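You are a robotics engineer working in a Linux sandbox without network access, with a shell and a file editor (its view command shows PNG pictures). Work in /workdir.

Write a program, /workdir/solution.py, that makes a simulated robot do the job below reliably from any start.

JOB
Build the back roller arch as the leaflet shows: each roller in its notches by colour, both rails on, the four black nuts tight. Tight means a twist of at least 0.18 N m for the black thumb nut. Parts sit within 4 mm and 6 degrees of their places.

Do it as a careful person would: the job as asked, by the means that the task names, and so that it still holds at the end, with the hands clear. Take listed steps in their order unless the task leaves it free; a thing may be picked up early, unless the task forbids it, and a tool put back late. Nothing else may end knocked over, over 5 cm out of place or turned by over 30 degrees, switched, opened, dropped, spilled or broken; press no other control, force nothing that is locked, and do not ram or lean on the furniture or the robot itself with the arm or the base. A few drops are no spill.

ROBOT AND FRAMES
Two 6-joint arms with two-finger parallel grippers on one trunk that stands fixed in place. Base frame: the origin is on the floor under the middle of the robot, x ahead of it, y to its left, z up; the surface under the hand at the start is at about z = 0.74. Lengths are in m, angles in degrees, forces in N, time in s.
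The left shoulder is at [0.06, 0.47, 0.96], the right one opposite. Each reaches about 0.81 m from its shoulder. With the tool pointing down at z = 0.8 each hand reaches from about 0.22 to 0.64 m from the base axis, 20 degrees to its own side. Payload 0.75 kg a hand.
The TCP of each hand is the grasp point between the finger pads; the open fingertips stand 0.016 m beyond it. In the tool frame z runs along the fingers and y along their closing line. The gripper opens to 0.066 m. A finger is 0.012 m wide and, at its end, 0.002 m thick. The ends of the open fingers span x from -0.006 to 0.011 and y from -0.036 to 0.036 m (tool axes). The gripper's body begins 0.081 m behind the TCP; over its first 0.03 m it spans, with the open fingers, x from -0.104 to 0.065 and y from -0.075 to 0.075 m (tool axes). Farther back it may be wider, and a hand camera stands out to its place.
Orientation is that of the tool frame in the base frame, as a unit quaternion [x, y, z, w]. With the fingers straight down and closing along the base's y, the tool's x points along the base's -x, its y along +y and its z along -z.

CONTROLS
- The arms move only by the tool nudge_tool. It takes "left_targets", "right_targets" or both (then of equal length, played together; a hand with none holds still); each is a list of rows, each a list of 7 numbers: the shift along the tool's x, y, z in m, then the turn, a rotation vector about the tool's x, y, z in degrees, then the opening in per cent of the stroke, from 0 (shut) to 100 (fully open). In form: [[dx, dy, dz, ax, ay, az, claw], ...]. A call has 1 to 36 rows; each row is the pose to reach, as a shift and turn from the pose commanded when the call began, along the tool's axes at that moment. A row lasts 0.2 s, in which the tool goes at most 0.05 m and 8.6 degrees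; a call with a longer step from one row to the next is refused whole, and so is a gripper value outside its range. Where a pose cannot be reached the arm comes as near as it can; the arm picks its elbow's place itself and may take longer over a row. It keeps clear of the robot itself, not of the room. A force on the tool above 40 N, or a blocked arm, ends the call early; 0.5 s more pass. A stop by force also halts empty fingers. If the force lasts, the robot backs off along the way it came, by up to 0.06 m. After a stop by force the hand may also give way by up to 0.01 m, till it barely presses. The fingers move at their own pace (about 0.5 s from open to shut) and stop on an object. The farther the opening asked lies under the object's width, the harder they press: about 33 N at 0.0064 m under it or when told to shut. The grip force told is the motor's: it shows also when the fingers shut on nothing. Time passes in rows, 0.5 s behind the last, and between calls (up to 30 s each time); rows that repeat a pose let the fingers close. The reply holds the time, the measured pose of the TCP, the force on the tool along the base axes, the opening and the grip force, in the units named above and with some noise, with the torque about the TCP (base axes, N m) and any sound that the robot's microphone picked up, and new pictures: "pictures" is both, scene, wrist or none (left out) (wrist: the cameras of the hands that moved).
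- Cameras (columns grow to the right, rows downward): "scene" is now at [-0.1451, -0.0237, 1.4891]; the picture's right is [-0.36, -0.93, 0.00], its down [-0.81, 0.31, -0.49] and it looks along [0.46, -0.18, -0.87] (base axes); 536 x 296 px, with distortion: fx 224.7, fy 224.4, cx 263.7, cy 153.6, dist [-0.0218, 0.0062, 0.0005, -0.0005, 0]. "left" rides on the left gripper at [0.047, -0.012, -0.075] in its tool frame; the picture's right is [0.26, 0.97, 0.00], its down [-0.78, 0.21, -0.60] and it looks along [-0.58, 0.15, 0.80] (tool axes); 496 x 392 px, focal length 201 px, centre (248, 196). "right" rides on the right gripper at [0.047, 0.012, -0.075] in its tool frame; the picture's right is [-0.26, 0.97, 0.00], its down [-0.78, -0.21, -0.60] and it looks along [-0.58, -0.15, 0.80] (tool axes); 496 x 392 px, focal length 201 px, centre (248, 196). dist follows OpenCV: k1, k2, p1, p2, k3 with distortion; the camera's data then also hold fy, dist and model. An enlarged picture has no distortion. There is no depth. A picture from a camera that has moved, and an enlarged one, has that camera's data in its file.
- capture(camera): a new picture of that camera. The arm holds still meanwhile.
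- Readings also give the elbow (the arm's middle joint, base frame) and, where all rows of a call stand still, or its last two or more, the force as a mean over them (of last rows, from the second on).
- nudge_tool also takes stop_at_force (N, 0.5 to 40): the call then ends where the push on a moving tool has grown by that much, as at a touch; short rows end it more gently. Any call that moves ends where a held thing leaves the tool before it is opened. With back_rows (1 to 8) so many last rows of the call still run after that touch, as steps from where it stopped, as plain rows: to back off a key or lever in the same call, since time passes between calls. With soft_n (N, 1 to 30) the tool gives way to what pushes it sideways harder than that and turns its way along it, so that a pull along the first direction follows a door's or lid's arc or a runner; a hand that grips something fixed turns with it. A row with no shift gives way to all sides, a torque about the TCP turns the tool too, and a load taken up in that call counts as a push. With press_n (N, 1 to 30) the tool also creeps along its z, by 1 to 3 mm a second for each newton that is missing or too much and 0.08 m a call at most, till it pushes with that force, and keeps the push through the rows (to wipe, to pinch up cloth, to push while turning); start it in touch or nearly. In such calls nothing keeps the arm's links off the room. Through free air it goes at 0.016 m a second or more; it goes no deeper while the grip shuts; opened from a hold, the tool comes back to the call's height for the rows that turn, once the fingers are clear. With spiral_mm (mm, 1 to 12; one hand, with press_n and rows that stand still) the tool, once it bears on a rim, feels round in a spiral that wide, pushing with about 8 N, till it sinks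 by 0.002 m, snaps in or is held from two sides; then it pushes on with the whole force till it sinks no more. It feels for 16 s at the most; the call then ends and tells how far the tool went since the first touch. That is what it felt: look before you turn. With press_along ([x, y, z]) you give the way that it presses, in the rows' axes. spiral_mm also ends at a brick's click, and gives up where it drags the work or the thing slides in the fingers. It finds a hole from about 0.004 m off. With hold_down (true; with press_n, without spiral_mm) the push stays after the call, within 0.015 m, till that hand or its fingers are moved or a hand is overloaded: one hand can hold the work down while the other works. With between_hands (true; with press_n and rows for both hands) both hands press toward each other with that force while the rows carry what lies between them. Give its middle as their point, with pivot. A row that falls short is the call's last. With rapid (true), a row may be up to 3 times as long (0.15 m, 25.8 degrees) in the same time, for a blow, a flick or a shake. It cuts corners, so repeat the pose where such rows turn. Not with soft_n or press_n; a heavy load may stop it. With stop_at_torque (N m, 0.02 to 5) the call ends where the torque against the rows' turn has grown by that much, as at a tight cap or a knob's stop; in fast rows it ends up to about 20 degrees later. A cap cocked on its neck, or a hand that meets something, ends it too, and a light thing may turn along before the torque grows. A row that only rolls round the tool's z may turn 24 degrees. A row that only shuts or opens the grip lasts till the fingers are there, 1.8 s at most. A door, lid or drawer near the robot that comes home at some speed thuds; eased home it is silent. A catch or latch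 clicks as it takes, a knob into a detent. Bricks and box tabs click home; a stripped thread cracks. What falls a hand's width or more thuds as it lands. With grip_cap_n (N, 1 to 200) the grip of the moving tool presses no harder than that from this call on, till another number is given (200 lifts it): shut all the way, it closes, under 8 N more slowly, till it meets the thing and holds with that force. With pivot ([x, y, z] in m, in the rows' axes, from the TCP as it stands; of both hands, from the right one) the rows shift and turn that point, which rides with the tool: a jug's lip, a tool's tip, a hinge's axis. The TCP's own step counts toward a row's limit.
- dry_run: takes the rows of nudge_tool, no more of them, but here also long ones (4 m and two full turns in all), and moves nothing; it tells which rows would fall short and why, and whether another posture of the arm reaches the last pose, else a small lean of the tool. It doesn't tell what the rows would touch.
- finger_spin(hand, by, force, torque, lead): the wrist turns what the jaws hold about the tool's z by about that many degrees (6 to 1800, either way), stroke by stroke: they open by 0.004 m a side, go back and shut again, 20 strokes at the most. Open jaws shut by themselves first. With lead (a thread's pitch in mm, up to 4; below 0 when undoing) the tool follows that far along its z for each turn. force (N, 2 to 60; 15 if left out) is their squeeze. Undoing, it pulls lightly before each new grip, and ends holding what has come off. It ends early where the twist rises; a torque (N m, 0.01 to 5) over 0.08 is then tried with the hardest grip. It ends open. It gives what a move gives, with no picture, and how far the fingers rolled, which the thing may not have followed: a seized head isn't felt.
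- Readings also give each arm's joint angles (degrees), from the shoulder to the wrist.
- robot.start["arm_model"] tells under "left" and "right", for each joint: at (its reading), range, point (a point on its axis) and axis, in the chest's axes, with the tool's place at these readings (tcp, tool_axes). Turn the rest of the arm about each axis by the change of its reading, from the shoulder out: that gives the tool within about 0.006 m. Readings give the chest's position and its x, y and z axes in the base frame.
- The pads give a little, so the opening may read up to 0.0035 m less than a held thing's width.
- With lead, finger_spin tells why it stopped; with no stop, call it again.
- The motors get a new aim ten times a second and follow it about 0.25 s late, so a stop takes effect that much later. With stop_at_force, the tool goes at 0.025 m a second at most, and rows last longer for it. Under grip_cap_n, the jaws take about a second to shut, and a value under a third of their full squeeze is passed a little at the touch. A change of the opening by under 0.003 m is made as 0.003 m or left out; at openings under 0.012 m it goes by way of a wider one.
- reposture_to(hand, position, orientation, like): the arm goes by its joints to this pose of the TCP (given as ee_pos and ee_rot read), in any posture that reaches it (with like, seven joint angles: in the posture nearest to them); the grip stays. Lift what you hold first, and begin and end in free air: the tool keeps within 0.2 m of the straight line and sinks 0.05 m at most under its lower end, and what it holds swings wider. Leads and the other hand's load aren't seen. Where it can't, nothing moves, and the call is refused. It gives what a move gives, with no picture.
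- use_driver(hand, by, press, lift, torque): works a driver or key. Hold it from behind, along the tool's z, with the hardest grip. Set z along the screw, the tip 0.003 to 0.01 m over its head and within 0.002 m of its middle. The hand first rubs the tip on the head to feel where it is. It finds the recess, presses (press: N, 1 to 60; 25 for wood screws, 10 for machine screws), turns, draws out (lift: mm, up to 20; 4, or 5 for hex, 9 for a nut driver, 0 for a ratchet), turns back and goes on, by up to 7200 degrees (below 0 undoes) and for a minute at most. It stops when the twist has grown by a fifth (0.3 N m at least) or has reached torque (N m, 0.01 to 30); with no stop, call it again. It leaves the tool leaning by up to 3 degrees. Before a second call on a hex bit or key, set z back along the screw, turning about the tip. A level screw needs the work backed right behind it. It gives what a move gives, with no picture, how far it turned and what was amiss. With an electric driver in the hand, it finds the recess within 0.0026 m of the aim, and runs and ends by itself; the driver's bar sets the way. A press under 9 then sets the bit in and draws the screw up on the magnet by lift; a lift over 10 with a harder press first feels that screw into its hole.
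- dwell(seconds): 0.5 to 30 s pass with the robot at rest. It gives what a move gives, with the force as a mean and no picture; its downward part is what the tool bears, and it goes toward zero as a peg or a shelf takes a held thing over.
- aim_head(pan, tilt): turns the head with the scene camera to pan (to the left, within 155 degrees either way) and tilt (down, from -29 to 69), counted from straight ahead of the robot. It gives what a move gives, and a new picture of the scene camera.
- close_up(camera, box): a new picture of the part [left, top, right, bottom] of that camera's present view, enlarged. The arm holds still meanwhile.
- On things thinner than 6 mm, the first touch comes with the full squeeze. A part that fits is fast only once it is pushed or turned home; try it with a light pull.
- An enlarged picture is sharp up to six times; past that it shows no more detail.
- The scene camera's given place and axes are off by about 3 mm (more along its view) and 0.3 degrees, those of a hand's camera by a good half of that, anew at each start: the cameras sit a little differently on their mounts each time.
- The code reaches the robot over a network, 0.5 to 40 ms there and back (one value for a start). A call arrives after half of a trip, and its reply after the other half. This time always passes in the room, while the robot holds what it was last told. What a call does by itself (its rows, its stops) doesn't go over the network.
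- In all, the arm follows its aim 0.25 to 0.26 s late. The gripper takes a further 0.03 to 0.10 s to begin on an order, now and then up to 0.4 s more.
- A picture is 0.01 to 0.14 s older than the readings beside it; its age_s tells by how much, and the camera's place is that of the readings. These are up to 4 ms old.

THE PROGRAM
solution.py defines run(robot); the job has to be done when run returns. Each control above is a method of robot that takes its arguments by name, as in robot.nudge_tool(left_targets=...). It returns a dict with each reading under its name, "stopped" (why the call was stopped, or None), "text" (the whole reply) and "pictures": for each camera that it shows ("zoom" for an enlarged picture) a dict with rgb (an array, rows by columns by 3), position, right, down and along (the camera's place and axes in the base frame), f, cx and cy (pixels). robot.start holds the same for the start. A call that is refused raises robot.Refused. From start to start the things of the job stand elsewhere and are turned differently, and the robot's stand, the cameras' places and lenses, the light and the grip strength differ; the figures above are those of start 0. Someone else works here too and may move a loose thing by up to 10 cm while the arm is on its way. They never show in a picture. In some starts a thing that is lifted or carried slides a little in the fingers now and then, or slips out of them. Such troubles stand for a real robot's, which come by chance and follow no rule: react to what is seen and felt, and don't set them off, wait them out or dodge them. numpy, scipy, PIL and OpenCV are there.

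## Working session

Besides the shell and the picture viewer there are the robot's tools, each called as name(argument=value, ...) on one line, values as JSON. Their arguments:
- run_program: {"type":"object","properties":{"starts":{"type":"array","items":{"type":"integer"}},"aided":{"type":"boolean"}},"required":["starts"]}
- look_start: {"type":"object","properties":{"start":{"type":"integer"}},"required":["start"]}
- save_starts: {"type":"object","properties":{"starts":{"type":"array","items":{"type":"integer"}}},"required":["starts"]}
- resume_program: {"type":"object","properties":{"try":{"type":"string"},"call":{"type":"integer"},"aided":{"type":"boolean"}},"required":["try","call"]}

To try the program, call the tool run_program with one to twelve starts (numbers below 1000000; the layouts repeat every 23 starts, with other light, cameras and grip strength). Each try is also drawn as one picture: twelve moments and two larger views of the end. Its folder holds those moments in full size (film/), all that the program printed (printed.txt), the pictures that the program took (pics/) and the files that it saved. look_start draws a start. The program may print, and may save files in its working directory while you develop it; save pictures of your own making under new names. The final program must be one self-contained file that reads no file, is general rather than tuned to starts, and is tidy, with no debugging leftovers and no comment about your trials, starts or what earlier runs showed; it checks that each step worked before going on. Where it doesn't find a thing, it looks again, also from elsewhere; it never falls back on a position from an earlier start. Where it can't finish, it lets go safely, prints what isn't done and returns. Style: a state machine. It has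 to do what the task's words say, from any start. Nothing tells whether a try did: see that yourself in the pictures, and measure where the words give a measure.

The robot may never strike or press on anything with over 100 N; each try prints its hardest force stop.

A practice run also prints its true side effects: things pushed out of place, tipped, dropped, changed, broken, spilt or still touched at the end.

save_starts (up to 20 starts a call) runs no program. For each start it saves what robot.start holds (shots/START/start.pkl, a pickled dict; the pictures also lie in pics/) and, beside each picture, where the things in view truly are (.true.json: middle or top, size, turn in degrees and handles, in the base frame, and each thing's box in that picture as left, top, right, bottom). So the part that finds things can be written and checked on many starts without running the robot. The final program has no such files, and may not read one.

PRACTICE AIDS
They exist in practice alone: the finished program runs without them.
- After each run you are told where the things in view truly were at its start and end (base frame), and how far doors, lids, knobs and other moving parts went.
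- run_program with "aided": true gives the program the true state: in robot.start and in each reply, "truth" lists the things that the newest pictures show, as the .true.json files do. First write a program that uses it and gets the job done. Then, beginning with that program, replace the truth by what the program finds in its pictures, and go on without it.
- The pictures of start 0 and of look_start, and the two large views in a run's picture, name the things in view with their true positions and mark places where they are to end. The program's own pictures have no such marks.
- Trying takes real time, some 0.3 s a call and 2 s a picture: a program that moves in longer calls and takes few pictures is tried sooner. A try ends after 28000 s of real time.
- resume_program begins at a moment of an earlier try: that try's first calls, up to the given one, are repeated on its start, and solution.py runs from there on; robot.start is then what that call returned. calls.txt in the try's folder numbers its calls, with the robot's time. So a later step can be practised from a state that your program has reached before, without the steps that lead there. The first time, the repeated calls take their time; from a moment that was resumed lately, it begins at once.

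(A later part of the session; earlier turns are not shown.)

```bash
cd /workdir/dev; ls; wc -l p*.py; cat p6_bench.py
```

```text
an3.py
an4.py
an5.py
an6.py
an7.py
an8.py
an9.py
base0.py
build.py
col.py
col2.py
ctl.pkl
ctl.py
ctl2.pkl
ctl3.pkl
d.sh
devlog.py
drops.py
e1.py
e10.py
e2.py
e3.py
e4.py
e5.py
e6.py
e7.py
e8.py
e9.py
e_ctl.py
e_peek.py
e_rol.py
ed.py
edit1.py
edit10.py
edit11.py
edit12.py
edit13.py
edit2.py
edit3.py
edit4.py
edit5.py
edit6.py
edit7.py
edit8.py
edit9.py
fing.py
fing2.py
fit1.pkl
fit1.py
fit2.py
fit3.py
geo0.py
kin_test.py
lg.py
mk.sh
mock.py
mock2.py
offplan.py
old
p1_kin.py
p2_shapes.py
p3_belief.py
p4_vision.py
p5_arm.py
p6_bench.py
p7_skills.py
p7b_relay.py
p8_job.py
prof.py
q.py
q1.py
q10.py
q11.py
q12.py
q13.py
q14.py
q15.py
q16.py
q17.py
q18.py
q19.py
q2.py
q20.py
q21.py
q22.py
q23.py
q24.py
q25.py
q26.py
q27.py
q3.py
q4.py
q5.py
q6.py
q7.py
q8.py
q9.py
res.py
t1.py
t2.py
t3.py
t4.py
t5.py
vt.py
vt2.py
vt3.py
vt4.py
vt5.py
vt6.py
x_drop.py
x_res.py
x_t.py
x_t2.py
x_t3.py
x_t4.py
x_t5.py
x_t6.py
   194 p1_kin.py
   241 p2_shapes.py
    91 p3_belief.py
   272 p4_vision.py
   217 p5_arm.py
   328 p6_bench.py
   635 p7_skills.py
   116 p7b_relay.py
   133 p8_job.py
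    10 prof.py
  2237 total
# ---------------------------------------------------------------- the bench: parts, seats and cameras

PLAIN, SURE, GONE = 0.66, 0.5, 0.45  # qualities of a fit
ON_TABLE = {FRAME: spread((4, 4, 0.3), (0.15, 0.1, 2)), RAIL: spread((4, 4, 0.4), (1, 0.1, 2)),
            ROLLER: spread((4, 4, 2.5), (2, 0.3, 6)), NUT: spread((4, 4, 0.3), (0.5, 0.5, 1))}
ASKEW = {RAIL: spread(5, (10, 2, 2)), ROLLER: spread(7, (10, 0.3, 10)), NUT: spread(4, (12, 12, 1))}
STILL = spread((0.2, 0.2, 0), (0, 0, 0.05))
NUDGED = {FRAME: spread((4, 4, 0), (0, 0, 1.5)), RAIL: spread((6, 6, 0), (0, 0, 2)),
          ROLLER: spread((5, 5, 2), (2, 0, 6)), NUT: spread((6, 6, 0), 0)}
IN_SEAT = {RAIL: spread((0.5, 0.5, 0.2), (0.4, 0.05, 0.15)), ROLLER: spread((0.6, 1.2, 0.7), (0.3, 0.1, 0.5)),
           NUT: spread((0.2, 0.2, 0.4), 0.3)}
LEAFLET = ("black", "teal", "beige")  # the pairs of rollers, from the top of the arch outward

Find = namedtuple("Find", "quality place cov")
Hint = namedtuple("Hint", "promise point")


class Part(Body):
    def __init__(self, belief, name, shape, colour):
        super().__init__(belief, ON_TABLE[shape])
        self.name, self.shape, self.colour = name, shape, colour
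        self.found, self.home = False, None
        self.awkward, self.relays = False, 0
        self.hints, self.searched = [], []  # where to look for it once it is lost, and where that has been done

    def lose(self):
        self.put(self.pose, ON_TABLE[self.shape])
        self.found, self.hints = False, [Hint(SURE, self.pose[:3, 3])] * (self.shape is not FRAME)

    def hint_from(self, find):
        """A find promises more if it rests on the table, and less where the part has been sought before."""
        point = find.place[:3, 3]
        visits = sum(np.linalg.norm(point - other) < 0.06 for other in self.searched)
        return Hint(find.quality - min(6 * abs(point[2] - self.shape.REST_Z), 0.12) - 0.1 * visits, point)

    def next_hint(self):
        point = max(self.hints, key=lambda hint: hint.promise).point
        self.hints = [hint for hint in self.hints if np.linalg.norm(hint.point - point) > 0.04]
        self.searched.append(point)
        return point

    @property
    def loose(self):
        return self.found and self.parent is None


class Seat:
    """A place in the frame for one part. The frame's x points to the robot's left and its y toward the robot."""

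    def __init__(self, name, shape, colour, place, cost=0.0):
        self.name, self.shape, self.colour, self.place, self.cost = name, shape, colour, place, cost
        self.part, self.tried, self.done = None, False, False

    def takes(self, part):
        return (part.shape, part.colour) == (self.shape, self.colour)


def stages():
    """The seats, grouped in the leaflet's order."""
    def at(*place):
        return pose(np.array(place) * MM)

    rollers = [[Seat(f"{side} {colour} roller", ROLLER, colour, at(k * u, 0, floor + ROLLER.AXLE))
                for side, k in SIDES.items()] for colour, (u, floor) in zip(LEAFLET, FRAME.NOTCHES)]
    walls = {"far": -FRAME.STUD[1], "near": FRAME.STUD[1]}
    rails = [Seat(f"{wall} rail", RAIL, "brown", at(0, v, FRAME.FLAT), 8 * (v > 0)) for wall, v in walls.items()]
    nuts = [Seat(f"{wall} {side} nut", NUT, "black", at(k * FRAME.STUD[0], v, FRAME.FLAT + RAIL.THICK))
            for wall, v in walls.items() for side, k in SIDES.items()]
    return rollers + [rails, nuts]


class Bench:
    """Keeps track of the arms and the parts."""

    def __init__(self, robot):
        self.robot, self.belief = robot, Belief()
        self.arms = {side: Arm(self, side) for side in SIDES}
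        self.head = Body(self.belief, spread(0.01, 0.001))
        self.scene_camera = Body(self.belief, spread((3, 3, 5), 0.3), parent=self.head)
        self.frame = Part(self.belief, "frame", FRAME, "wood")
        self.rollers = [Part(self.belief, colour + " roller", ROLLER, colour) for colour in 2 * LEAFLET[::-1]]
        self.rails = [Part(self.belief, "rail", RAIL, "brown") for _ in range(2)]
        self.nuts = [Part(self.belief, "nut", NUT, "black") for _ in range(4)]
        self.parts = [self.frame] + self.rollers + self.rails + self.nuts
        self.stages = stages()
        self.seats = sum(self.stages, [])
        self.failures = Counter()  # how often an arm and a grip have failed with a part or at a seat
        self.misfits = 0  # views in a row that have not shown the frame in its place

    def call(self, control, **arguments):
        reply = getattr(self.robot, control)(**arguments)
        if "left_ee_pos" in reply:
            for arm in self.arms.values():
                arm.read(reply)
        return reply

    def other(self, arm):
        return self.arms["left" if arm.side == "right" else "right"]

    def spares(self, seat):
        """The loose parts that suit a seat."""
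        return [part for part in self.parts if part.loose and seat.takes(part)]

    def intrusion(self, points, *ignored):
        """How deep the deepest of these points lies in a known part that no hand holds."""
        return max((part.shape.depths(apply(inv(part.pose), points)).max() for part in self.parts
                    if part.found and part not in ignored and not isinstance(part.parent, Arm)), default=-1)

    def clearance(self, points, *ignored):
        """How near these points come to the table or to a known part."""
        return min(points[:, 2].min() - TABLE_Z, -self.intrusion(points, *ignored))

    def clash(self, tool, opening, *ignored):
        """A cost for how far a hand at this pose would run into things."""
        depths = (1 * MM - self.clearance(apply(tool, fingers(opening).probes), *ignored),
                  14 * MM - self.clearance(apply(tool, GRIPPER_BODY)))
        return 0.5 * np.maximum(depths, 0).sum() / MM

    def on_frame(self, part):
        spots = np.abs(apply(inv(self.frame.pose) @ part.pose, part.shape.spots))[:, :2]
        return (spots < (FRAME.LENGTH * MM, FRAME.OUTER * MM)).all(1).any()

    # pictures

    def aim_head(self, pan, tilt=47.0):
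        self.overview = self.call("aim_head", pan=float(pan), tilt=float(tilt))["pictures"]["scene"]
        self.head.mean = camera_pose(self.overview)

    def close_up(self, name, camera, picture, point, zoom):
        """An enlarged picture round a point, given a whole picture of that camera."""
        seen = apply(inv(camera.pose), point)
        size = np.array(picture["rgb"].shape[1::-1])
        half = size / 2 / zoom
        middle = np.clip(seen[:2] / seen[2] * picture["f"] + (picture["cx"], picture["cy"]), half, size - half)
        return self.call("close_up", camera=name, box=np.r_[middle - half, middle + half].tolist())["pictures"]["zoom"]

    def scene_view(self, point, zoom):
        return View(self.close_up("scene", self.scene_camera, self.overview, point, zoom), self.scene_camera)

    def hand_view(self, arm, point=None, zoom=3):
        """A view from a hand: whole, or enlarged round a point."""
        if point is None:
            picture = self.call("capture", camera=arm.side)["pictures"][arm.side]
        else:
            picture = self.close_up(arm.side, arm.camera, self.robot.start["pictures"][arm.side], point, zoom)
        return View(picture, arm.camera, Hand(arm.gap))

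    # fitting

    def fit(self, view, part):
        others = [(other.shape, other.pose) for other in self.parts if other.found and other is not part]
        others += [(Hand(arm.gap, whole=True), arm.pose) for arm in self.arms.values() if arm.camera is not view.camera]
        return Fit(view, part.shape, part.colour, *self.belief.expect(view.camera, part),
                   [(shape, inv(place) @ part.pose) for shape, place in others])

    def observe(self, view, part):
        """Learns a part's pose from a view if it fits there. Gives the fit."""
        fit = self.fit(view, part)
        if fit.quality > SURE:
            self.belief.learn(view.camera, part, fit.pose, fit.cov)
        return fit

    def track(self, views, part, *shifts):
        """Follows a part, with all that is seated in it, taking a larger shift only if it fits clearly better.

        Gives how well it fits, or nan if it is out of sight.
        """
        group = [part] + [other for other in self.parts if other.parent is part and other.found]
        sights = list(itertools.product(views, group))
        before, tried = self.belief.snapshot(), []
        for rank, shift in enumerate(shifts):
            self.belief.restore(before)
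            part.loosen(shift)
            fits = [self.observe(*sight) for sight in sights]
            counts = [min(fit.count, 120) for fit in fits]
            if sum(counts) > 25:
                quality, tint = np.average([(fit.quality, fit.tint) for fit in fits], axis=0, weights=counts)
                tried.append((quality + 0.3 * tint - 0.04 * rank, quality, self.belief.snapshot()))
                sights = [sights[k] for k in np.argsort(counts)[::-1] if counts[k]]
        _, quality, after = max(tried, key=lambda trial: trial[0], default=(0, np.nan, before))
        self.belief.restore(after if quality > SURE else before)
        return quality

    def look(self, *arms):
        """Takes views from these hands and follows the frame in them."""
        views = [self.hand_view(arm) for arm in arms]
        quality = self.follow_frame(views)
        self.misfits = 0 if quality > SURE else self.misfits + (quality < 0.8 * GONE)
        if self.misfits > 1:
            self.misfits = 0
            raise Trouble("the frame is not where it was")
        return views

    def follow_frame(self, views):
        for seat in self.seats:
            if seat.done:
                seat.part.put(self.frame.pose @ seat.place, IN_SEAT[seat.shape], self.frame)
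        return self.track(views, self.frame, STILL, NUDGED[FRAME])

    # finding

    def finds(self, view, part, count, tumbled):
        """Where a missing part fits in a view, the best first."""
        hue = {"beige": "wood"}
        alike = [(other.shape, other.pose) for other in self.parts
                 if other.found and hue.get(other.colour, other.colour) == hue.get(part.colour, part.colour)]
        finds, likeness = [], np.where(view.covered(alike), 0.35, view.colour(part.colour))
        for place in hunt(view, part.shape, likeness, count, tumbled):
            reversed_frame = part is self.frame and place[1, 0] < 0
            part.put(place @ HALF_TURN if reversed_frame else place, (ASKEW if tumbled else ON_TABLE)[part.shape])
            fit = self.fit(view, part)
            place = view.camera.pose @ fit.pose
            sunk = max(0, TABLE_Z - 3 * MM - apply(place, part.shape.corners)[:, 2].min())
            if fit.quality > SURE and fit.count > 40 and self.vacant(part.shape, place):
                finds.append(Find(fit.quality - 15 * sunk * tumbled, place, fit.cov))
        return sorted(finds, key=lambda find: -find.quality)

    def search(self, view):
        """Looks through a view for the missing parts. For those that may have tumbled it only notes hints."""
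        for part in self.parts:
            if part.found or any(self.find_seated(view, seat, part) for seat in self.seats):
                continue
            tumbled = part.home is not None and part is not self.frame
            finds = self.finds(view, part, 14 if part.shape is NUT else 8, tumbled)
            if finds and tumbled:
                part.hints.append(max(map(part.hint_from, finds), key=lambda hint: hint.promise))
            elif finds and finds[0].quality > PLAIN:
                part.put(finds[0].place, ON_TABLE[part.shape])
                part.found = self.observe(view, part).quality > SURE
                part.home = part.pose if part.found else None

    def find_seated(self, view, seat, part):
        """Whether a part that was lost at a seat is in it after all."""
        if seat.part or not seat.tried or not self.frame.found or not seat.takes(part):
            return False
        doubt = spread((0, 0, 3), 0) if seat.shape is NUT else 0
        part.put(self.frame.pose @ seat.place, IN_SEAT[seat.shape] + doubt, self.frame)
        fit = self.fit(view, part)
        if fit.quality > 0.6 and fit.count > 40:
            self.observe(view, part)
            seat.part, seat.done, part.found = part, seat.shape is not NUT, True
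        return part.found

    def vacant(self, shape, place):
        """Whether a part could be there without running through a known one."""
        spots = apply(place, shape.spots)
        return not any((part.shape.depths(apply(inv(part.pose), spots)) > 0).mean() > 0.15
                       for part in self.parts if part.found)

    def confirm_seats(self, view):
        """Opens the seats again from which a roller or a rail has gone."""
        for seat in self.seats:
            if seat.done and seat.shape is not NUT:
                fit = self.fit(view, seat.part)
                if fit.count > 40 and fit.quality < GONE:
                    seat.part.lose()
                    seat.part, seat.done = None, False

    def review(self, view):
        """Confirms the parts in a view, forgets those that are gone and looks for the missing ones."""
        quality = self.follow_frame([view]) if self.frame.found else np.nan
        if quality < GONE:
            self.frame.lose()
        elif quality > SURE and view.camera is self.scene_camera:
            self.confirm_seats(view)
        for part in self.parts[1:]:
            if part.loose and self.track([view], part, STILL, NUDGED[part.shape]) < GONE:
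                part.lose()
        self.search(view)

    def park(self, arm):
        home = tool_pose((0.24, 0.44 * SIDES[arm.side], 1.05), -0.2 * SIDES[arm.side])
        if apart(arm.pose, home) > 0.05:
            arm.travel(home)

    def look_from_head(self):
        for arm in self.arms.values():
            self.park(arm)
        self.aim_head(0)
        self.review(self.scene_view((0.52, -0.03, TABLE_Z), 2.2))
        middle = self.frame.pose[1, 3] if self.frame.found else 0
        for side in SIDES.values():
            self.review(self.scene_view((0.52, middle + 0.16 * side, TABLE_Z), 3.3))

    def hover(self, point, height):
        """Brings a hand's camera over a point. Gives the arm."""
        options = []
        for arm, aside, pitch in itertools.product(self.arms.values(), (0, -70, 70, -140, 140), (0, 15, 30, 45)):
            tool = tool_pose(point, arm.bearing(point) + aside * DEG, pitch * DEG) @ pose((0.5 * height, 0, -height))
            options.append((4 * arm.strain(tool) + abs(pitch - 20) * DEG + abs(aside) / 200 + self.clash(tool, OPEN)
                            + np.linalg.norm(point - shoulder(arm.side)), arm, tool))
        _, arm, tool = cheapest(options, "place to look from")
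        self.park(self.other(arm))
        arm.claw = OPEN
        arm.travel(tool)
        return arm

    def look_from_above(self, x, y):
        self.review(self.hand_view(self.hover(np.array([x, y, TABLE_Z]), 0.19)))

    def inspect(self, part, point):
        """Looks closely for a lost part at a point, in whatever way it lies, and checks from a second side."""
        def closely():
            self.look(arm)
            return self.hand_view(arm, point, zoom) if zoom else self.hand_view(arm)

        height, zoom = {RAIL: (0.17, None), ROLLER: (0.13, 1.6), NUT: (0.11, 2.4)}[part.shape]
        point = np.r_[point[:2], min(point[2], TABLE_Z + 0.05)]
        arm = self.hover(point, height)
        view = closely()
        if any(self.find_seated(view, seat, part) for seat in self.seats):
            return
        firsts = self.finds(view, part, 14, True)[:5]
        if firsts:
            point = firsts[0].place[:3, 3]
            swings = [pose(point, way) @ pose(-point) @ arm.pose for way in grid((-0.25, 0.25), (-0.25, 0.25), [0])]
            arm.go(min(swings, key=lambda tool: arm.strain(tool) + self.clash(tool, OPEN)), 0.02)
            view, seconds = closely(), []
            for quality, place, cov in firsts:
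                part.put(place, cov + 0.1 * ASKEW[part.shape])
                seconds.append((quality + self.fit(view, part).quality, place, cov))
            _, place, cov = max(seconds, key=lambda second: second[0])
            part.put(place, cov + 0.1 * ASKEW[part.shape])
            part.found = self.observe(view, part).quality > SURE
            if part.shape is not ROLLER and tilt_of(part.pose) < 12 * DEG and part.pose[2, 3] < TABLE_Z + 0.007:
                part.put(flat(*part.pose[:2, 3], yaw_of(part.pose)), ON_TABLE[part.shape])
                self.observe(view, part)
```

```bash
cd /workdir/dev; cat p8_job.py; cat p4_vision.py; cat devlog.py; cat x_t6.py; cat res.py
```

```text
# ---------------------------------------------------------------- the job

class Job:
    """A state machine: each state does its work and gives the next state."""
    FITS = {ROLLER: RollerFit, RAIL: RailFit, NUT: NutFit}
    RELAYS = {ROLLER: RollerRelay, NUT: NutRelay}
    PATIENCE = 12  # troubles and detours since a seat was last filled

    def __init__(self, robot):
        self.robot, self.bench = robot, Bench(robot)
        self.skill, self.setbacks, self.most_done = None, 0, 0
        self.shifts = self.draws = 0

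    def run(self):
        state = self.survey
        while state:
            try:
                state = state()
            except (Trouble, self.robot.Refused, np.linalg.LinAlgError) as trouble:
                print("Trouble:", trouble)
                self.setbacks += 1
                state = self.recover if self.setbacks < self.PATIENCE + 3 else self.report

    def open_seats(self):
        """The unfinished seats of the first unfinished stage."""
        return next(filter(None, ([seat for seat in stage if not seat.done] for stage in self.bench.stages)), [])

    def lacking(self):
        """Whether something is still to be found for the next step."""
        seats = [seat for seat in self.open_seats() if not seat.part]
        return not self.bench.frame.found or bool(seats) and len(self.bench.spares(seats[0])) < len(seats)

    def strays(self):
        """The loose parts of the present stage that can't be taken as usual."""
        return [part for part in self.bench.parts if part.loose and part.shape is self.open_seats()[0].shape
                and (part.awkward or tilt_of(part.pose) > 12 * DEG or self.bench.on_frame(part))]

    def survey(self):
        self.bench.look_from_head()
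        return self.search

    def search(self):
        """Follows up the hints, and looks over the table with the hands while something is lacking."""
        bench = self.bench
        middle = bench.frame.pose[1, 3] if bench.frame.found else 0
        spots = [(x, middle + aside) for aside in (-0.25, 0, 0.25) for x in (0.42, 0.64)]
        while True:
            for part in bench.parts:
                while part.hints and not part.found:
                    bench.inspect(part, part.next_hint())
            if not spots or not self.lacking():
                break
            bench.look_from_above(*spots.pop())
        if not bench.frame.found:
            raise Trouble("the frame is not to be seen")
        return self.decide

    def decide(self):
        bench, seats = self.bench, self.open_seats()
        done = sum(seat.done for seat in bench.seats)
        if done > self.most_done:
            self.most_done, self.setbacks = done, 0
        if not seats or self.setbacks >= self.PATIENCE:
            return self.finish
        if not done and self.shifts < 3 and FrameShift(bench).best_place() is not None:
            return self.shift_frame
        if seats[0].shape is RAIL and self.draws < 4 and max(map(EndDraw(bench).wanted, bench.arms.values())) > 0.012:
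            return self.draw_end
        if self.strays():
            return self.hand_over if seats[0].shape is RAIL else self.relay
        return self.assemble

    def relay(self):
        part = self.strays()[0]
        self.skill = self.RELAYS[part.shape](self.bench)
        self.skill.work(part)
        self.setbacks += 1
        return self.decide if part.found else self.survey

    def hand_over(self):
        rail, giver, taker = self.strays()[0], RailOffer(self.bench), RailFit(self.bench)
        self.skill = giver
        giver.work(rail)
        taker.take_over(rail, self.open_seats())
        giver.leave()
        self.skill = taker
        taker.watch()
        taker.carry(taker.over_seat(0.05, 0.055))
        taker.fit()
        return self.survey

    def shift_frame(self):
        self.shifts += 1
        self.skill = FrameShift(self.bench)
        self.skill.work()
        return self.decide

    def draw_end(self):
        self.draws += 1
        self.skill = EndDraw(self.bench)
        self.skill.work()
        return self.decide

    def assemble(self):
        seats = self.open_seats()
        self.skill = self.FITS[seats[0].shape](self.bench)
        self.skill.work(seats)
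        more_alike = any(seat.shape is seats[0].shape for seat in self.open_seats())
        return self.decide if more_alike and not self.lacking() else self.survey

    def recover(self):
        if self.skill:
            self.skill.abandon()
        for arm in self.bench.arms.values():
            for part in self.bench.parts:
                if part.parent is arm:
                    part.lose()
            if arm.claw == 0:
                arm.back_off()
        return self.survey if self.setbacks < self.PATIENCE else self.finish

    def finish(self):
        for arm in self.bench.arms.values():
            self.bench.park(arm)
        return self.report

    def report(self):
        undone = [seat.name for seat in self.bench.seats if not seat.done]
        print("Not done: " + ", ".join(undone) if undone else "The arch is built.")


def run(robot):
    Job(robot).run()
# ---------------------------------------------------------------- pictures

def ramp(x, low, high):
    return np.clip((x - low) / (high - low), 0, 1)


# How well a pixel fits each colour, from its lightness, warmth and greenness (logarithms, against the table's).
COLOURS = {
    "wood": lambda light, warm, green: ramp(warm, 0.2, 0.4) * ramp(green, -0.025, 0.01),
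    "beige": lambda light, warm, green: ramp(warm, 0.15, 0.3) * ramp(green, -0.025, 0.01) * ramp(light, -0.7, 0.1),
    "brown": lambda light, warm, green: ramp(warm, 0.12, 0.3) * ramp(green, 0.005, -0.025),
    "teal": lambda light, warm, green: ramp(warm, -0.3, -0.55),
    "black": lambda light, warm, green: ramp(light, -0.15, -0.8) * ramp(np.abs(warm + 0.1), 0.35, 0.18),
}


class View:
    """A picture without distortion and the camera that took it."""

    def __init__(self, picture, camera, hand=None):
        self.camera, self.hand, self.maps = camera, hand, {}
        self.f, self.centre = picture["f"], np.array([picture["cx"], picture["cy"]])
        rgb = picture["rgb"].astype(np.float32)
        self.size = np.array(rgb.shape[1::-1])
        logs = np.log(cv2.GaussianBlur(rgb, (0, 0), 0.8) + 4)
        self.tones = logs @ np.float32([[1 / 3, 1, -0.5], [1 / 3, 0, 1], [1 / 3, -1, -0.5]])
        table = self.table_tone()
        self.tones -= table
        levels = 140 * np.log(cv2.GaussianBlur(rgb, (0, 0), 0.7) / float(np.exp(table[0])) + 0.4)
        grey = levels @ np.float32([0.3, 0.55, 0.15])
        self.layers = np.dstack([grey, 1.4 * (levels[..., 0] - grey), 1.4 * (levels[..., 2] - grey)])

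    def project(self, points):
        return points[..., :2] / np.maximum(points[..., 2:], 1e-3) * self.f + self.centre

    def rays(self, pixels):
        return np.c_[(pixels - self.centre) / self.f, np.ones(len(pixels))]

    def on_level(self, pixels, z):
        """Where these pixels' rays meet a level plane."""
        place = self.camera.pose
        rays = self.rays(pixels) @ place[:3, :3].T
        return place[:3, 3] + rays * ((z - place[2, 3]) / np.minimum(rays[:, 2], -1e-6))[:, None]

    def shows(self, points):
        """Which points (camera axes) fall within the picture and clear of the camera's own fingers."""
        pixels = self.project(points)
        shown = (points[:, 2] > 0.02) & (pixels > 3).all(1) & (pixels < self.size - 3).all(1)
        if self.hand:
            mount = self.camera.mean
            shown &= ~self.hand.hides(mount[:3, 3], apply(mount, points), 0.5 * MM)
        return shown

    def sample(self, image, pixels):
        at = np.clip(pixels, 0, self.size - 1).astype(int)
        return image[..., at[..., 1], at[..., 0]]

    def table_tone(self):
        pixels = RANDOM.random((2500, 2)) * self.size
        hits = self.on_level(pixels, TABLE_Z)
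        likely = (np.abs(hits[:, 0] - 0.55) < 0.22) & (np.abs(hits[:, 1]) < 0.5) & self.shows(self.rays(pixels))
        tones = self.sample(self.tones.transpose(2, 0, 1), pixels[likely] if likely.sum() > 50 else pixels).T
        cast = np.abs(tones[:, 1] - 0.12)
        grey = tones[cast <= max(0.12, np.percentile(cast, 30))]
        return np.median(grey[grey[:, 0] >= np.percentile(grey[:, 0], 30)], axis=0)

    def colour(self, name):
        return COLOURS[name](*self.tones.transpose(2, 0, 1))

    def covered(self, things):
        """The pixels that the fingers or these shapes at their places take up."""
        columns, rows = (np.arange(1.5, size + 1.5, 3) for size in self.size)
        rays, place = self.rays(grid(rows, columns)[:, ::-1]), self.camera.pose
        taken = ~self.shows(rays)
        for shape, at in things:
            taken |= shape.hides(apply(inv(at), place[:3, 3]), apply(inv(at) @ place, 2 * rays), 1.5 * MM)
        return np.kron(taken.reshape(len(rows), -1), np.ones((3, 3), bool))[:self.size[1], :self.size[0]]

    def edge_maps(self, colour):
        """For eight directions across an edge, how clear an edge lies near each pixel next to that colour."""
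        near = cv2.dilate(self.colour(colour), np.ones((5, 5)))
        across, down = (cv2.Sobel(self.layers, -1, *order) / 8 for order in ((1, 0), (0, 1)))
        xx, xy, yy = (across ** 2).sum(-1), (across * down).sum(-1), (down ** 2).sum(-1)
        power = [np.sqrt(np.abs(xx * np.cos(a) ** 2 + xy * np.sin(2 * a) + yy * np.sin(a) ** 2))
                 for a in np.arange(8) * np.pi / 8]
        return np.array([cv2.GaussianBlur(np.tanh(np.maximum(power[k] - 1.5 * power[k - 4], 0) / 6) * near, (0, 0), 1.8)
                         for k in range(8)])

    def nearest_edges(self, pixels, normals, sigma):
        """How far along each normal the likeliest edge lies, and how clear it is."""
        reach = int(2.5 * sigma.max()) + 2
        steps = np.arange(-reach, reach + 0.1, 0.5)
        at = pixels[:, None] + normals[:, None] * steps[:, None] - 0.5
        aside = (normals[:, ::-1] * (-1, 1))[:, None]
        profile = sum(cv2.remap(self.layers, np.float32(at + k * aside), None, cv2.INTER_LINEAR,
                                borderMode=cv2.BORDER_REPLICATE) for k in (-1, 0, 1)) / 3
        slope = np.linalg.norm(profile[:, 2:] - profile[:, :-2], axis=-1)
        before, here, after = slope[:, :-2], slope[:, 1:-1], slope[:, 2:]
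        peaks = (here >= before) * (here > after) * np.tanh(here / 10)
        score = peaks * np.exp(-0.5 * (steps[2:-2] / sigma[:, None]) ** 2)
        best = np.arange(len(score)), score.argmax(1)
        a, b, c = before[best], here[best], after[best]
        offsets = steps[2:-2][best[1]] + np.clip(0.25 * (a - c) / np.minimum(a - 2 * b + c, -1e-6), -0.5, 0.5)
        return offsets, ramp(b, 2, 9) * (score[best] > 0.02)


class Fit:
    """Fits a shape's edges to a picture, from a guess of its pose (camera axes) with a covariance."""

    def __init__(self, view, shape, colour, guess, cov, covers):
        self.view, self.guess, self.prior = view, guess, np.linalg.inv(cov)
        self.shape, self.covers = shape, covers
        self.pose, self.cov, self.quality, self.tint, self.count = guess, cov, 0.0, 0.0, 0
        self.choose_edges(guess)
        pixels, normals, slopes, _, shown = self.project(guess)
        if shown.sum() < 12:
            return
        doubt = np.percentile(np.sqrt(np.einsum("nij,jk,nik->n", slopes[shown], cov, slopes[shown])), 80)
        starts = [guess]
        if doubt > 3:
            starts += self.likely_starts(colour, pixels[shown], normals[shown], slopes[shown] @ np.linalg.cholesky(cov))
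        best = max((self.refine(start, min(doubt, 3.5), 5) for start in starts), key=lambda result: result[0])[1]
        self.choose_edges(best)
        _, self.pose, self.cov, self.quality, self.count = self.refine(best, 1.2, 3)
        self.tint = self.coloured(colour)

    def uncovered(self, eye, points):
        seen = np.ones(len(points), bool)
        for shape, from_own in self.covers:
            seen[seen] = ~shape.hides(apply(from_own, eye), apply(from_own, points[seen]), 0.6 * MM)
        return seen

    def coloured(self, colour):
        """How well the part's colour shows where it should; middling if little of it is in sight."""
        spots = apply(self.pose, self.shape.spots[self.uncovered(inv(self.pose)[:3, 3], self.shape.spots)])
        pixels = self.view.project(spots[self.view.shows(spots)])
        fits = COLOURS[colour](*self.view.sample(self.view.tones.transpose(2, 0, 1), pixels))
        return (fits.sum() + 0.7 * 5) / (len(fits) + 5)

    def choose_edges(self, place):
        eye = inv(place)[:3, 3]
        edges = self.shape.edges(eye / MM)
        points = edges[:, :3] * MM
        seen = np.abs(self.view.project(apply(place, points)) - self.view.size / 2) < self.view.size / 2 + 25
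        edges, points = edges[seen.all(1)], points[seen.all(1)]
        seen = ~self.shape.hides(eye, points, -0.45 * MM)
        seen[seen] = self.uncovered(eye, points[seen])
        self.points, self.tangents = points[seen], edges[seen, 3:]

    def project(self, place):
        """The edge points' pixels, normals, motions with the pose, and pixels to a m, and which are shown."""
        points = apply(place, self.points)
        scale = self.view.f / np.maximum(points[:, 2], 0.01)
        by_shift = (place[:2, :3] - points[:, :2, None] / np.maximum(points[:, 2:, None], 0.01) * place[2, :3])
        by_shift *= scale[:, None, None]
        slopes = np.concatenate([by_shift, np.cross(self.points[:, None], by_shift)], axis=2)
        normals = unit(np.einsum("nij,nj->ni", by_shift, self.tangents))[:, ::-1] * (-1, 1)
        return self.view.project(points), normals, slopes, scale, self.view.shows(points)

    def likely_starts(self, colour, pixels, normals, slopes):
        """Tries many poses within the doubt against the picture's edges."""
        if colour not in self.view.maps:
            self.view.maps[colour] = self.view.edge_maps(colour)
        maps = self.view.maps[colour]
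        some = RANDOM.permutation(len(pixels))[:130]
        pixels, slopes = pixels[some], slopes[some].reshape(-1, 6)
        ways = np.round(np.arctan2(normals[some, 1], normals[some, 0]) / np.pi * 8).astype(int) % 8

        def score(trials):
            at = np.clip(pixels + (trials @ slopes.T).reshape(len(trials), -1, 2), 0, self.view.size - 1).astype(int)
            return maps[ways, at[..., 1], at[..., 0]].mean(1) * np.exp(-0.012 * (trials ** 2).sum(1))

        trials = RANDOM.normal(size=(4000, 6)) * 1.3
        trials = trials[np.argsort(-score(trials))[:60]]
        fine = np.linalg.cholesky(np.linalg.inv(slopes.T @ slopes / len(pixels) / 2.5 ** 2 + 4 * np.eye(6)))
        trials, scores = climb(trials, score, fine, 10)
        kept = distinct(trials, scores, lambda a, b: np.sqrt(np.mean((slopes @ (a - b)) ** 2)) > 2.5, 3)
        return [self.guess @ untwist(np.linalg.cholesky(np.linalg.inv(self.prior)) @ trial) for trial in kept]

    def refine(self, place, doubt, rounds):
        for done in range(rounds):
            pixels, normals, slopes, scale, shown = self.project(place)
            if shown.sum() < 12:
                return 0.0, place, self.cov, 0.0, 0
            pixels, normals, slopes, scale = pixels[shown], normals[shown], slopes[shown], scale[shown]
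            noise = np.hypot(0.45, 0.2 * MM * scale)
            sigma = np.hypot(1.6 * noise, doubt * 0.6 ** done)
            offsets, clear = self.view.nearest_edges(pixels, normals, sigma)
            slopes = np.einsum("ni,nij->nj", normals, slopes)
            strayed, step = twist(inv(self.guess) @ place), np.zeros(6)
            for inner in range(4):
                misses = offsets - slopes @ step
                weights = clear / (1 + (misses / sigma * (1 + 0.4 * inner)) ** 2) / noise ** 2 * min(1, 60 / len(clear))
                information = slopes.T @ (slopes * weights[:, None]) + self.prior
                step = np.linalg.solve(information, slopes.T @ (weights * offsets) - self.prior @ strayed)
            place = place @ untwist(step)
        quality = np.mean(clear * np.exp(-0.5 * ((offsets - slopes @ step) / (1.6 * noise)) ** 2))
        merit = quality * np.exp(-0.008 * (strayed + step) @ self.prior @ (strayed + step))
        return merit, place, np.linalg.inv(information), quality, len(clear)


def climb(trials, score, steps, rounds):
    """Improves each trial by random steps that shrink."""
    scores = score(trials)
    for done in range(rounds):
        moved = trials + RANDOM.normal(size=(6,) + trials.shape) @ steps.T * 0.87 ** done
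        pool = np.concatenate([trials[None], moved])
        marks = np.vstack([scores, score(moved.reshape(-1, trials.shape[1])).reshape(6, -1)])
        best = marks.argmax(0), np.arange(len(trials))
        trials, scores = pool[best], marks[best]
    return trials, scores


def distinct(trials, scores, differ, count):
    kept = []
    for trial in trials[np.argsort(-scores)]:
        if len(kept) < count and all(differ(trial, other) for other in kept):
            kept.append(trial)
    return kept


def hunt(view, shape, fits, count, tumbled):
    """Poses at which the pixels' fits are high within the shape's outline and low round it, the likeliest first.

    A trial is x, y, a lift off the table, and yaw, roll and pitch.
    """
    pixels = np.argwhere(fits > 0.6)[:, ::-1] + 0.5
    hits = view.on_level(pixels, shape.REST_Z + 0.01)
    pixels = pixels[(np.abs(hits[:, 0] - 0.55) < 0.3) & (np.abs(hits[:, 1]) < 0.6)]
    if len(pixels) < 10:
        return []
    to_camera, eye, smooth = inv(view.camera.pose), view.camera.pose[:3, 3], cv2.GaussianBlur(fits, (0, 0), 1)
    outmost = shape.corners[ConvexHull(shape.corners).vertices]
    skin, ways = shape.skin

    def placed(trials):
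        turns = Rotation.from_euler("ZXY", trials[:, 3:]).as_matrix()
        heights = shape.REST_Z + np.abs(trials[:, 2]) + outmost[:, 2].min() - (turns[:, 2] @ outmost.T).min(1)
        return np.c_[trials[:, :2], heights], turns

    def shown(points, origins, turns):
        at = view.project(points @ (to_camera[:3, :3] @ turns).transpose(0, 2, 1) + apply(to_camera, origins)[:, None])
        return np.where(((at > 0) & (at < view.size)).all(-1), view.sample(smooth, at), 0.4)

    def score(trials):
        at = placed(trials)
        outline = np.abs(np.einsum("ni,nij->nj", unit(eye - at[0]), at[1]) @ ways.T) < 0.4
        contrast = 0.5 * shown(skin - 3 * MM * ways, *at) - 0.7 * shown(skin + 4 * MM * ways, *at)
        contrast = (contrast * outline).sum(1) / outline.sum(1)
        return 0.5 * shown(shape.spots, *at).mean(1) + contrast - np.abs(trials[:, 2])

    trials = np.zeros((24000 if tumbled else 8000, 6))
    trials[:, 3] = RANDOM.random(len(trials)) * 2 * np.pi
    if tumbled:
        tumbles = RANDOM.choice(shape.TUMBLES, len(trials)) * DEG
        trials[:, 4:] = RANDOM.normal(tumbles[:, :2], tumbles[:, 2:])
        trials[:, 2] = np.maximum(0, RANDOM.uniform(-0.1, 0.065, len(trials)))
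    origins, turns = placed(trials)
    spots = origins + np.einsum("nij,nj->ni", turns, RANDOM.choice(shape.spots, len(trials)))
    trials[:, :2] = (view.on_level(RANDOM.choice(pixels, len(trials)), spots[:, 2]) - spots)[:, :2]
    trials = trials[np.argsort(-shown(shape.spots, *placed(trials)).mean(1))[:len(trials) // 4]]
    size = np.abs(shape.spots).max(0)
    turn = 0.004 / np.maximum(size, 0.02)
    steps = np.r_[0.004, 0.004, 0.004 * tumbled,
                  turn.min(), turn[1] * tumbled, turn[0] * tumbled * (shape is not ROLLER)]
    trials = trials[np.argsort(-score(trials))]
    cells = np.round(trials[:, :2] / 0.03) @ (1, 1000)
    crowded = np.tril(cells[:1500, None] == cells[:1500]).sum(1) > (60 if tumbled else 15)
    trials, scores = climb(trials[:1500][~crowded][:300], score, np.diag(steps), 12)
    places = np.array([pose(*at) for at in zip(*placed(trials))])
    return distinct(places[scores > 0.35], scores[scores > 0.35], shape.differs, count)



# ---------------------------------------------------------------- DEV ONLY
import pickle, time, traceback
np.set_printoptions(precision=2, suppress=True, linewidth=200)
class Log:
    def __init__(s,robot):
        s.robot=robot; s.start=robot.start; s.Refused=robot.Refused; s.log=[('start',{},s.strip(robot.start))]; s.n=0; s.notes=[]; s.last=robot.start; s.t=0
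    def strip(s,r):
        r=dict(r); r['pictures']={c:{k:(v if k!='rgb' else cv2.imencode('.png',v)[1]) for k,v in p.items()} for c,p in (r.get('pictures') or {}).items()}; return r
    def __getattr__(s,name):
        def f(**kw):
            r=getattr(s.robot,name)(**kw);r['_pic']=s.n+1;[p.__setitem__('n',s.n+1) for p in (r.get('pictures') or {}).values()]; s.n+=1; s.last=r; s.t=r.get('t',s.t)
            if r.get('stopped'): dbg('   !! stopped',s.n,r['stopped'])
            s.log.append((name,kw,s.strip(r))); return r
        return f
    def save(s): pickle.dump(s.log,open('log.pkl','wb')); pickle.dump(s.notes,open('notes.pkl','wb'))
LOG=None
def say(*a): print(f'[{LOG.n} t{LOG.t:.0f}]',*[f'{x:.2f}' if isinstance(x,float) else x for x in a])
def truth(name,r=None): return [t for t in (r or LOG.last).get('truth',[]) if name in t['name']]
def mmdeg(T): return twist(T)/[MM,MM,MM,DEG,DEG,DEG]
_obs=Bench.observe
def _observe(self,view,part):
    before=inv(view.camera.pose)@part.pose
    fit=_obs(self,view,part)
    if fit.count:
        px,_,_,_,sh=fit.project(fit.pose)
        LOG.notes.append(('fit',view.n,part.name,fit.quality,fit.count,px[sh].astype(np.float32),mmdeg(inv(before)@fit.pose),np.sqrt(np.diag(fit.cov))/[MM,MM,MM,DEG,DEG,DEG],fit.pose,fit.points[sh].astype(np.float32),fit.tint))
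    return fit
Bench.observe=_observe
_vi=View.__init__
def _vinit(self,picture,*a):
    self.n=picture.get('n',0);_vi(self,picture,*a)
View.__init__=_vinit
_tr=Bench.track
def _track(self,views,part,*shifts):
    p0=part.pose;q=_tr(self,views,part,*shifts)
    LOG.notes.append(('track',views[-1].n,part.name,q,mmdeg(inv(p0)@part.pose),'held' if isinstance(part.parent,Arm) else 'seated' if part.parent else 'loose'))
    return q
Bench.track=_track
DBG=None
def dbg(*a):
    global DBG
    if DBG is None: DBG=open('dbg.txt','w')
    print(f'[{LOG.n} t{LOG.t:.0f}]',*[f'{x:.2f}' if isinstance(x,float) else str(x).replace('\n','') for x in a],file=DBG,flush=True)
say=dbg
def wrapm(cls,name,show):
    f=getattr(cls,name)
    def g(self,*a,**k):
        r=f(self,*a,**k);dbg(cls.__name__+'.'+name,*show(self,r,*a));return r
    setattr(cls,name,g)
_print=print
def print(*a,**k):
    if 'file' not in k and LOG: dbg('PRINT',*a);_print(f'[{LOG.n}]',*a,**k)
    else: _print(*a,**k)
lastq=lambda n=2:np.array([x[3] for x in LOG.notes if x[0]=='track'][-n:])
wrapm(Bench,'look_from_head',lambda s,r:['missing',[p.name for p in s.parts if not p.found]])
wrapm(Bench,'look_from_above',lambda s,r,*a:[a,'missing',[p.name for p in s.parts if not p.found]])
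wrapm(FrameShift,'best_place',lambda s,r:[mmdeg(s.frame.pose),None if r is None else mmdeg(r)])
wrapm(EndDraw,'work',lambda s,r:[s.arm.side,mmdeg(s.frame.pose),[round(s.wanted(a)*1000) for a in s.bench.arms.values()]])
wrapm(FrameShift,'work',lambda s,r:[mmdeg(s.frame.pose)])
wrapm(Skill,'sight',lambda s,r:[s.part.name,lastq()])
wrapm(Skill,'pick',lambda s,r,*a:[s.part.name,s.arm.side,s.arm.gap*1000,s.part.pose[:3,3]*1000])
wrapm(Skill,'follow_held',lambda s,r,*a:[lastq(),'in hand',(inv(PINCH)@s.part.mean@s.grip.tool@PINCH)[:3,3]*1000 if isinstance(s,RailFit) else (inv(PINCH)@s.part.mean)[:3,3]*1000,'d',[x for x in LOG.notes if x[0]=='track'][-1][4].round(1),
   'miss',(s.axle_misses() if isinstance(s,RollerFit) else s.hole_misses() if isinstance(s,RailFit) else s.miss() if isinstance(s,NutFit) else np.zeros(1)).ravel().round(4)*1000])
def lean(t): return round(180-tilt_of(t)/DEG)
def wayinfo(s,w): return [w.seat.name,w.arm.side,'cost',float(w.cost),'grip',[g is w.grip for g in s.GRIPS].index(True),'lean',lean(w.part.pose@w.taking),lean(w.placing if not isinstance(w.placing,tuple) else w.placing[0]),round(w.placing[1]/DEG) if isinstance(w.placing,tuple) else '']
wrapm(Skill,'plan',lambda s,r,*a:wayinfo(s,r))
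wrapm(NutFit,'regrip',lambda s,r,*a:[lastq(),s.miss()*1000,'off',mmdeg(inv(r)@s.arm.pose).round(1),s.arm.gap*1000,'frame',mmdeg(s.frame.pose)[[0,1,5]].round(1)])
_ls=Skill.leave_seated
def _leave(s):
    dbg('SEATED',s.seat.name,lastq(),mmdeg(inv(s.place)@s.part.pose).round(1));_ls(s)
Skill.leave_seated=_leave
def main(robot): Job(robot).run();print('t',LOG.t,'cpu',round(time.process_time()))
def run(robot):
    global LOG
    LOG=robot=Log(robot)
    try: main(robot)
    except Exception: traceback.print_exc(file=__import__('sys').stdout)
    finally: robot.save()
wrapm(Bench,'inspect',lambda s,r,p,pt:[p.name,pt*1000,p.found,mmdeg(p.pose).round(),'tilt',round(tilt_of(p.pose)/DEG)])
_finds=Bench.finds
def _f(s,view,part,count,tumbled):
    if tumbled and hasattr(LOG,'log') and LOG.__class__.__name__=='Log':
        st=dict(arms={k:(a.mean.copy(),a.q.copy(),a.gap,a.base.mean,a.camera.mean) for k,a in s.arms.items()},cov=s.belief.cov.astype(np.float64).copy(),head=s.head.mean,sc=s.scene_camera.mean,
                parts=[(p.found,p.pose,p.parent is s.frame) for p in s.parts],part=s.parts.index(part),cam=next((k for k,a in s.arms.items() if a.camera is view.camera),'scene'),n=view.n)
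        LOG.notes.append(('state',view.n,st))
    r=_finds(s,view,part,count,tumbled)
    if tumbled: dbg('finds',view.n,part.name,[(round(float(f.quality),2),(f.place[:3,3]*1000).round().astype(int).tolist(),round(tilt_of(f.place)/DEG)) for f in r[:4]])
    return r
Bench.finds=_f
import io,base64,zlib
SHAPES=dict(FRAME=FRAME,ROLLER=ROLLER,RAIL=RAIL,NUT=NUT)
def freeze(job):
    class P(pickle.Pickler):
        def persistent_id(s,o):
            if o is job.robot: return 'robot'
            if isinstance(o,Shape): return next(k for k,v in SHAPES.items() if v is o)
            if isinstance(o,type) and globals().get(o.__name__) is o and o.__name__ not in('Counter',): return 'class '+o.__name__
    f=io.BytesIO();d=dict(job.__dict__,skill=None);ov=job.bench.__dict__.pop('overview',None);P(f).dump(d);job.bench.overview=ov
    return zlib.compress(f.getvalue())
def thaw(robot,blob):
    class U(pickle.Unpickler):
        def persistent_load(s,k): return robot if k=='robot' else globals()[k[6:]] if k.startswith('class ') else SHAPES[k]
    job=Job(robot) if 0 else Job.__new__(Job);job.__dict__=U(io.BytesIO(zlib.decompress(blob))).load()
    return job
_decide=Job.decide
def _dec(s):
    if isinstance(LOG,Log):
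        try: LOG.notes.append(('job',LOG.n,freeze(s)))
        except Exception as e: dbg('freeze failed',e)
    return _decide(s)
Job.decide=_dec
_twist=NutFit.twist;SEEN=[]
def _tw(s):
    r=_twist(s);SEEN.append(r);return r
NutFit.twist=_tw
_tighten=NutFit.tighten
def _ti(s,*a):
    SEEN.clear();r=_tighten(s,*a);dbg('tighten',np.round(np.array(SEEN)*100).astype(int));return r
NutFit.tighten=_ti
_stroke=NutFit.stroke
def _st(s,*a):
    r=_stroke(s,*a)
    if r: dbg('resists',s.miss()*1000)
    return r
NutFit.stroke=_st
_lower=NutFit.lower
def _lo(s,o):
    r=_lower(s,o);dbg('NutFit.lower',o*1000,r);return r
NutFit.lower=_lo
def tweak(job):
    for p in job.bench.parts: p.searched=[];p.hints=[]
"""res.py RUN CALL [extra code file]: builds a solution that resumes from the frozen job at that call"""
import sys,base64,pickle,subprocess
from lg import *
run,call=sys.argv[1],int(sys.argv[2])
N=notes(run);js=[n for n in N if n[0]=='job'];j=[n for n in js if n[1]<=call][-1]
print('job states',[n[1] for n in js],'-> resume at call',j[1])
st=load(run)[0][2]
meta={c:{k:(np.asarray(v).tolist() if k!='rgb' else v.shape) for k,v in p.items() if k in('rgb','f','cx','cy')} for c,p in st['pictures'].items()}
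open('x_res.py','w').write(f'''
BLOB={base64.b64encode(j[2])!r}
def main(robot):
    robot.n={j[1]}*0
    robot.start=dict(robot.start,pictures={{c:dict(p,rgb=np.zeros(p['rgb'],np.uint8)) for c,p in {meta!r}.items()}})
    robot.log[0]=('start',{{}},robot.strip(robot.start))
    job=thaw(robot,base64.b64decode(BLOB));job.setbacks=0
    for a in job.bench.arms.values(): a.aim_known=False;a.__dict__.setdefault("drag",np.zeros(6))
    tweak(job)
    job.survey0,job.survey=job.survey,lambda:(job.__dict__.pop('survey'),job.decide)[1]
    job.run();print('t',LOG.t,'cpu',round(time.process_time()))
def tweak(job): pass
'''+(open(sys.argv[3]).read() if len(sys.argv)>3 else ''))
subprocess.run(['./mk.sh','x_res.py'])
```

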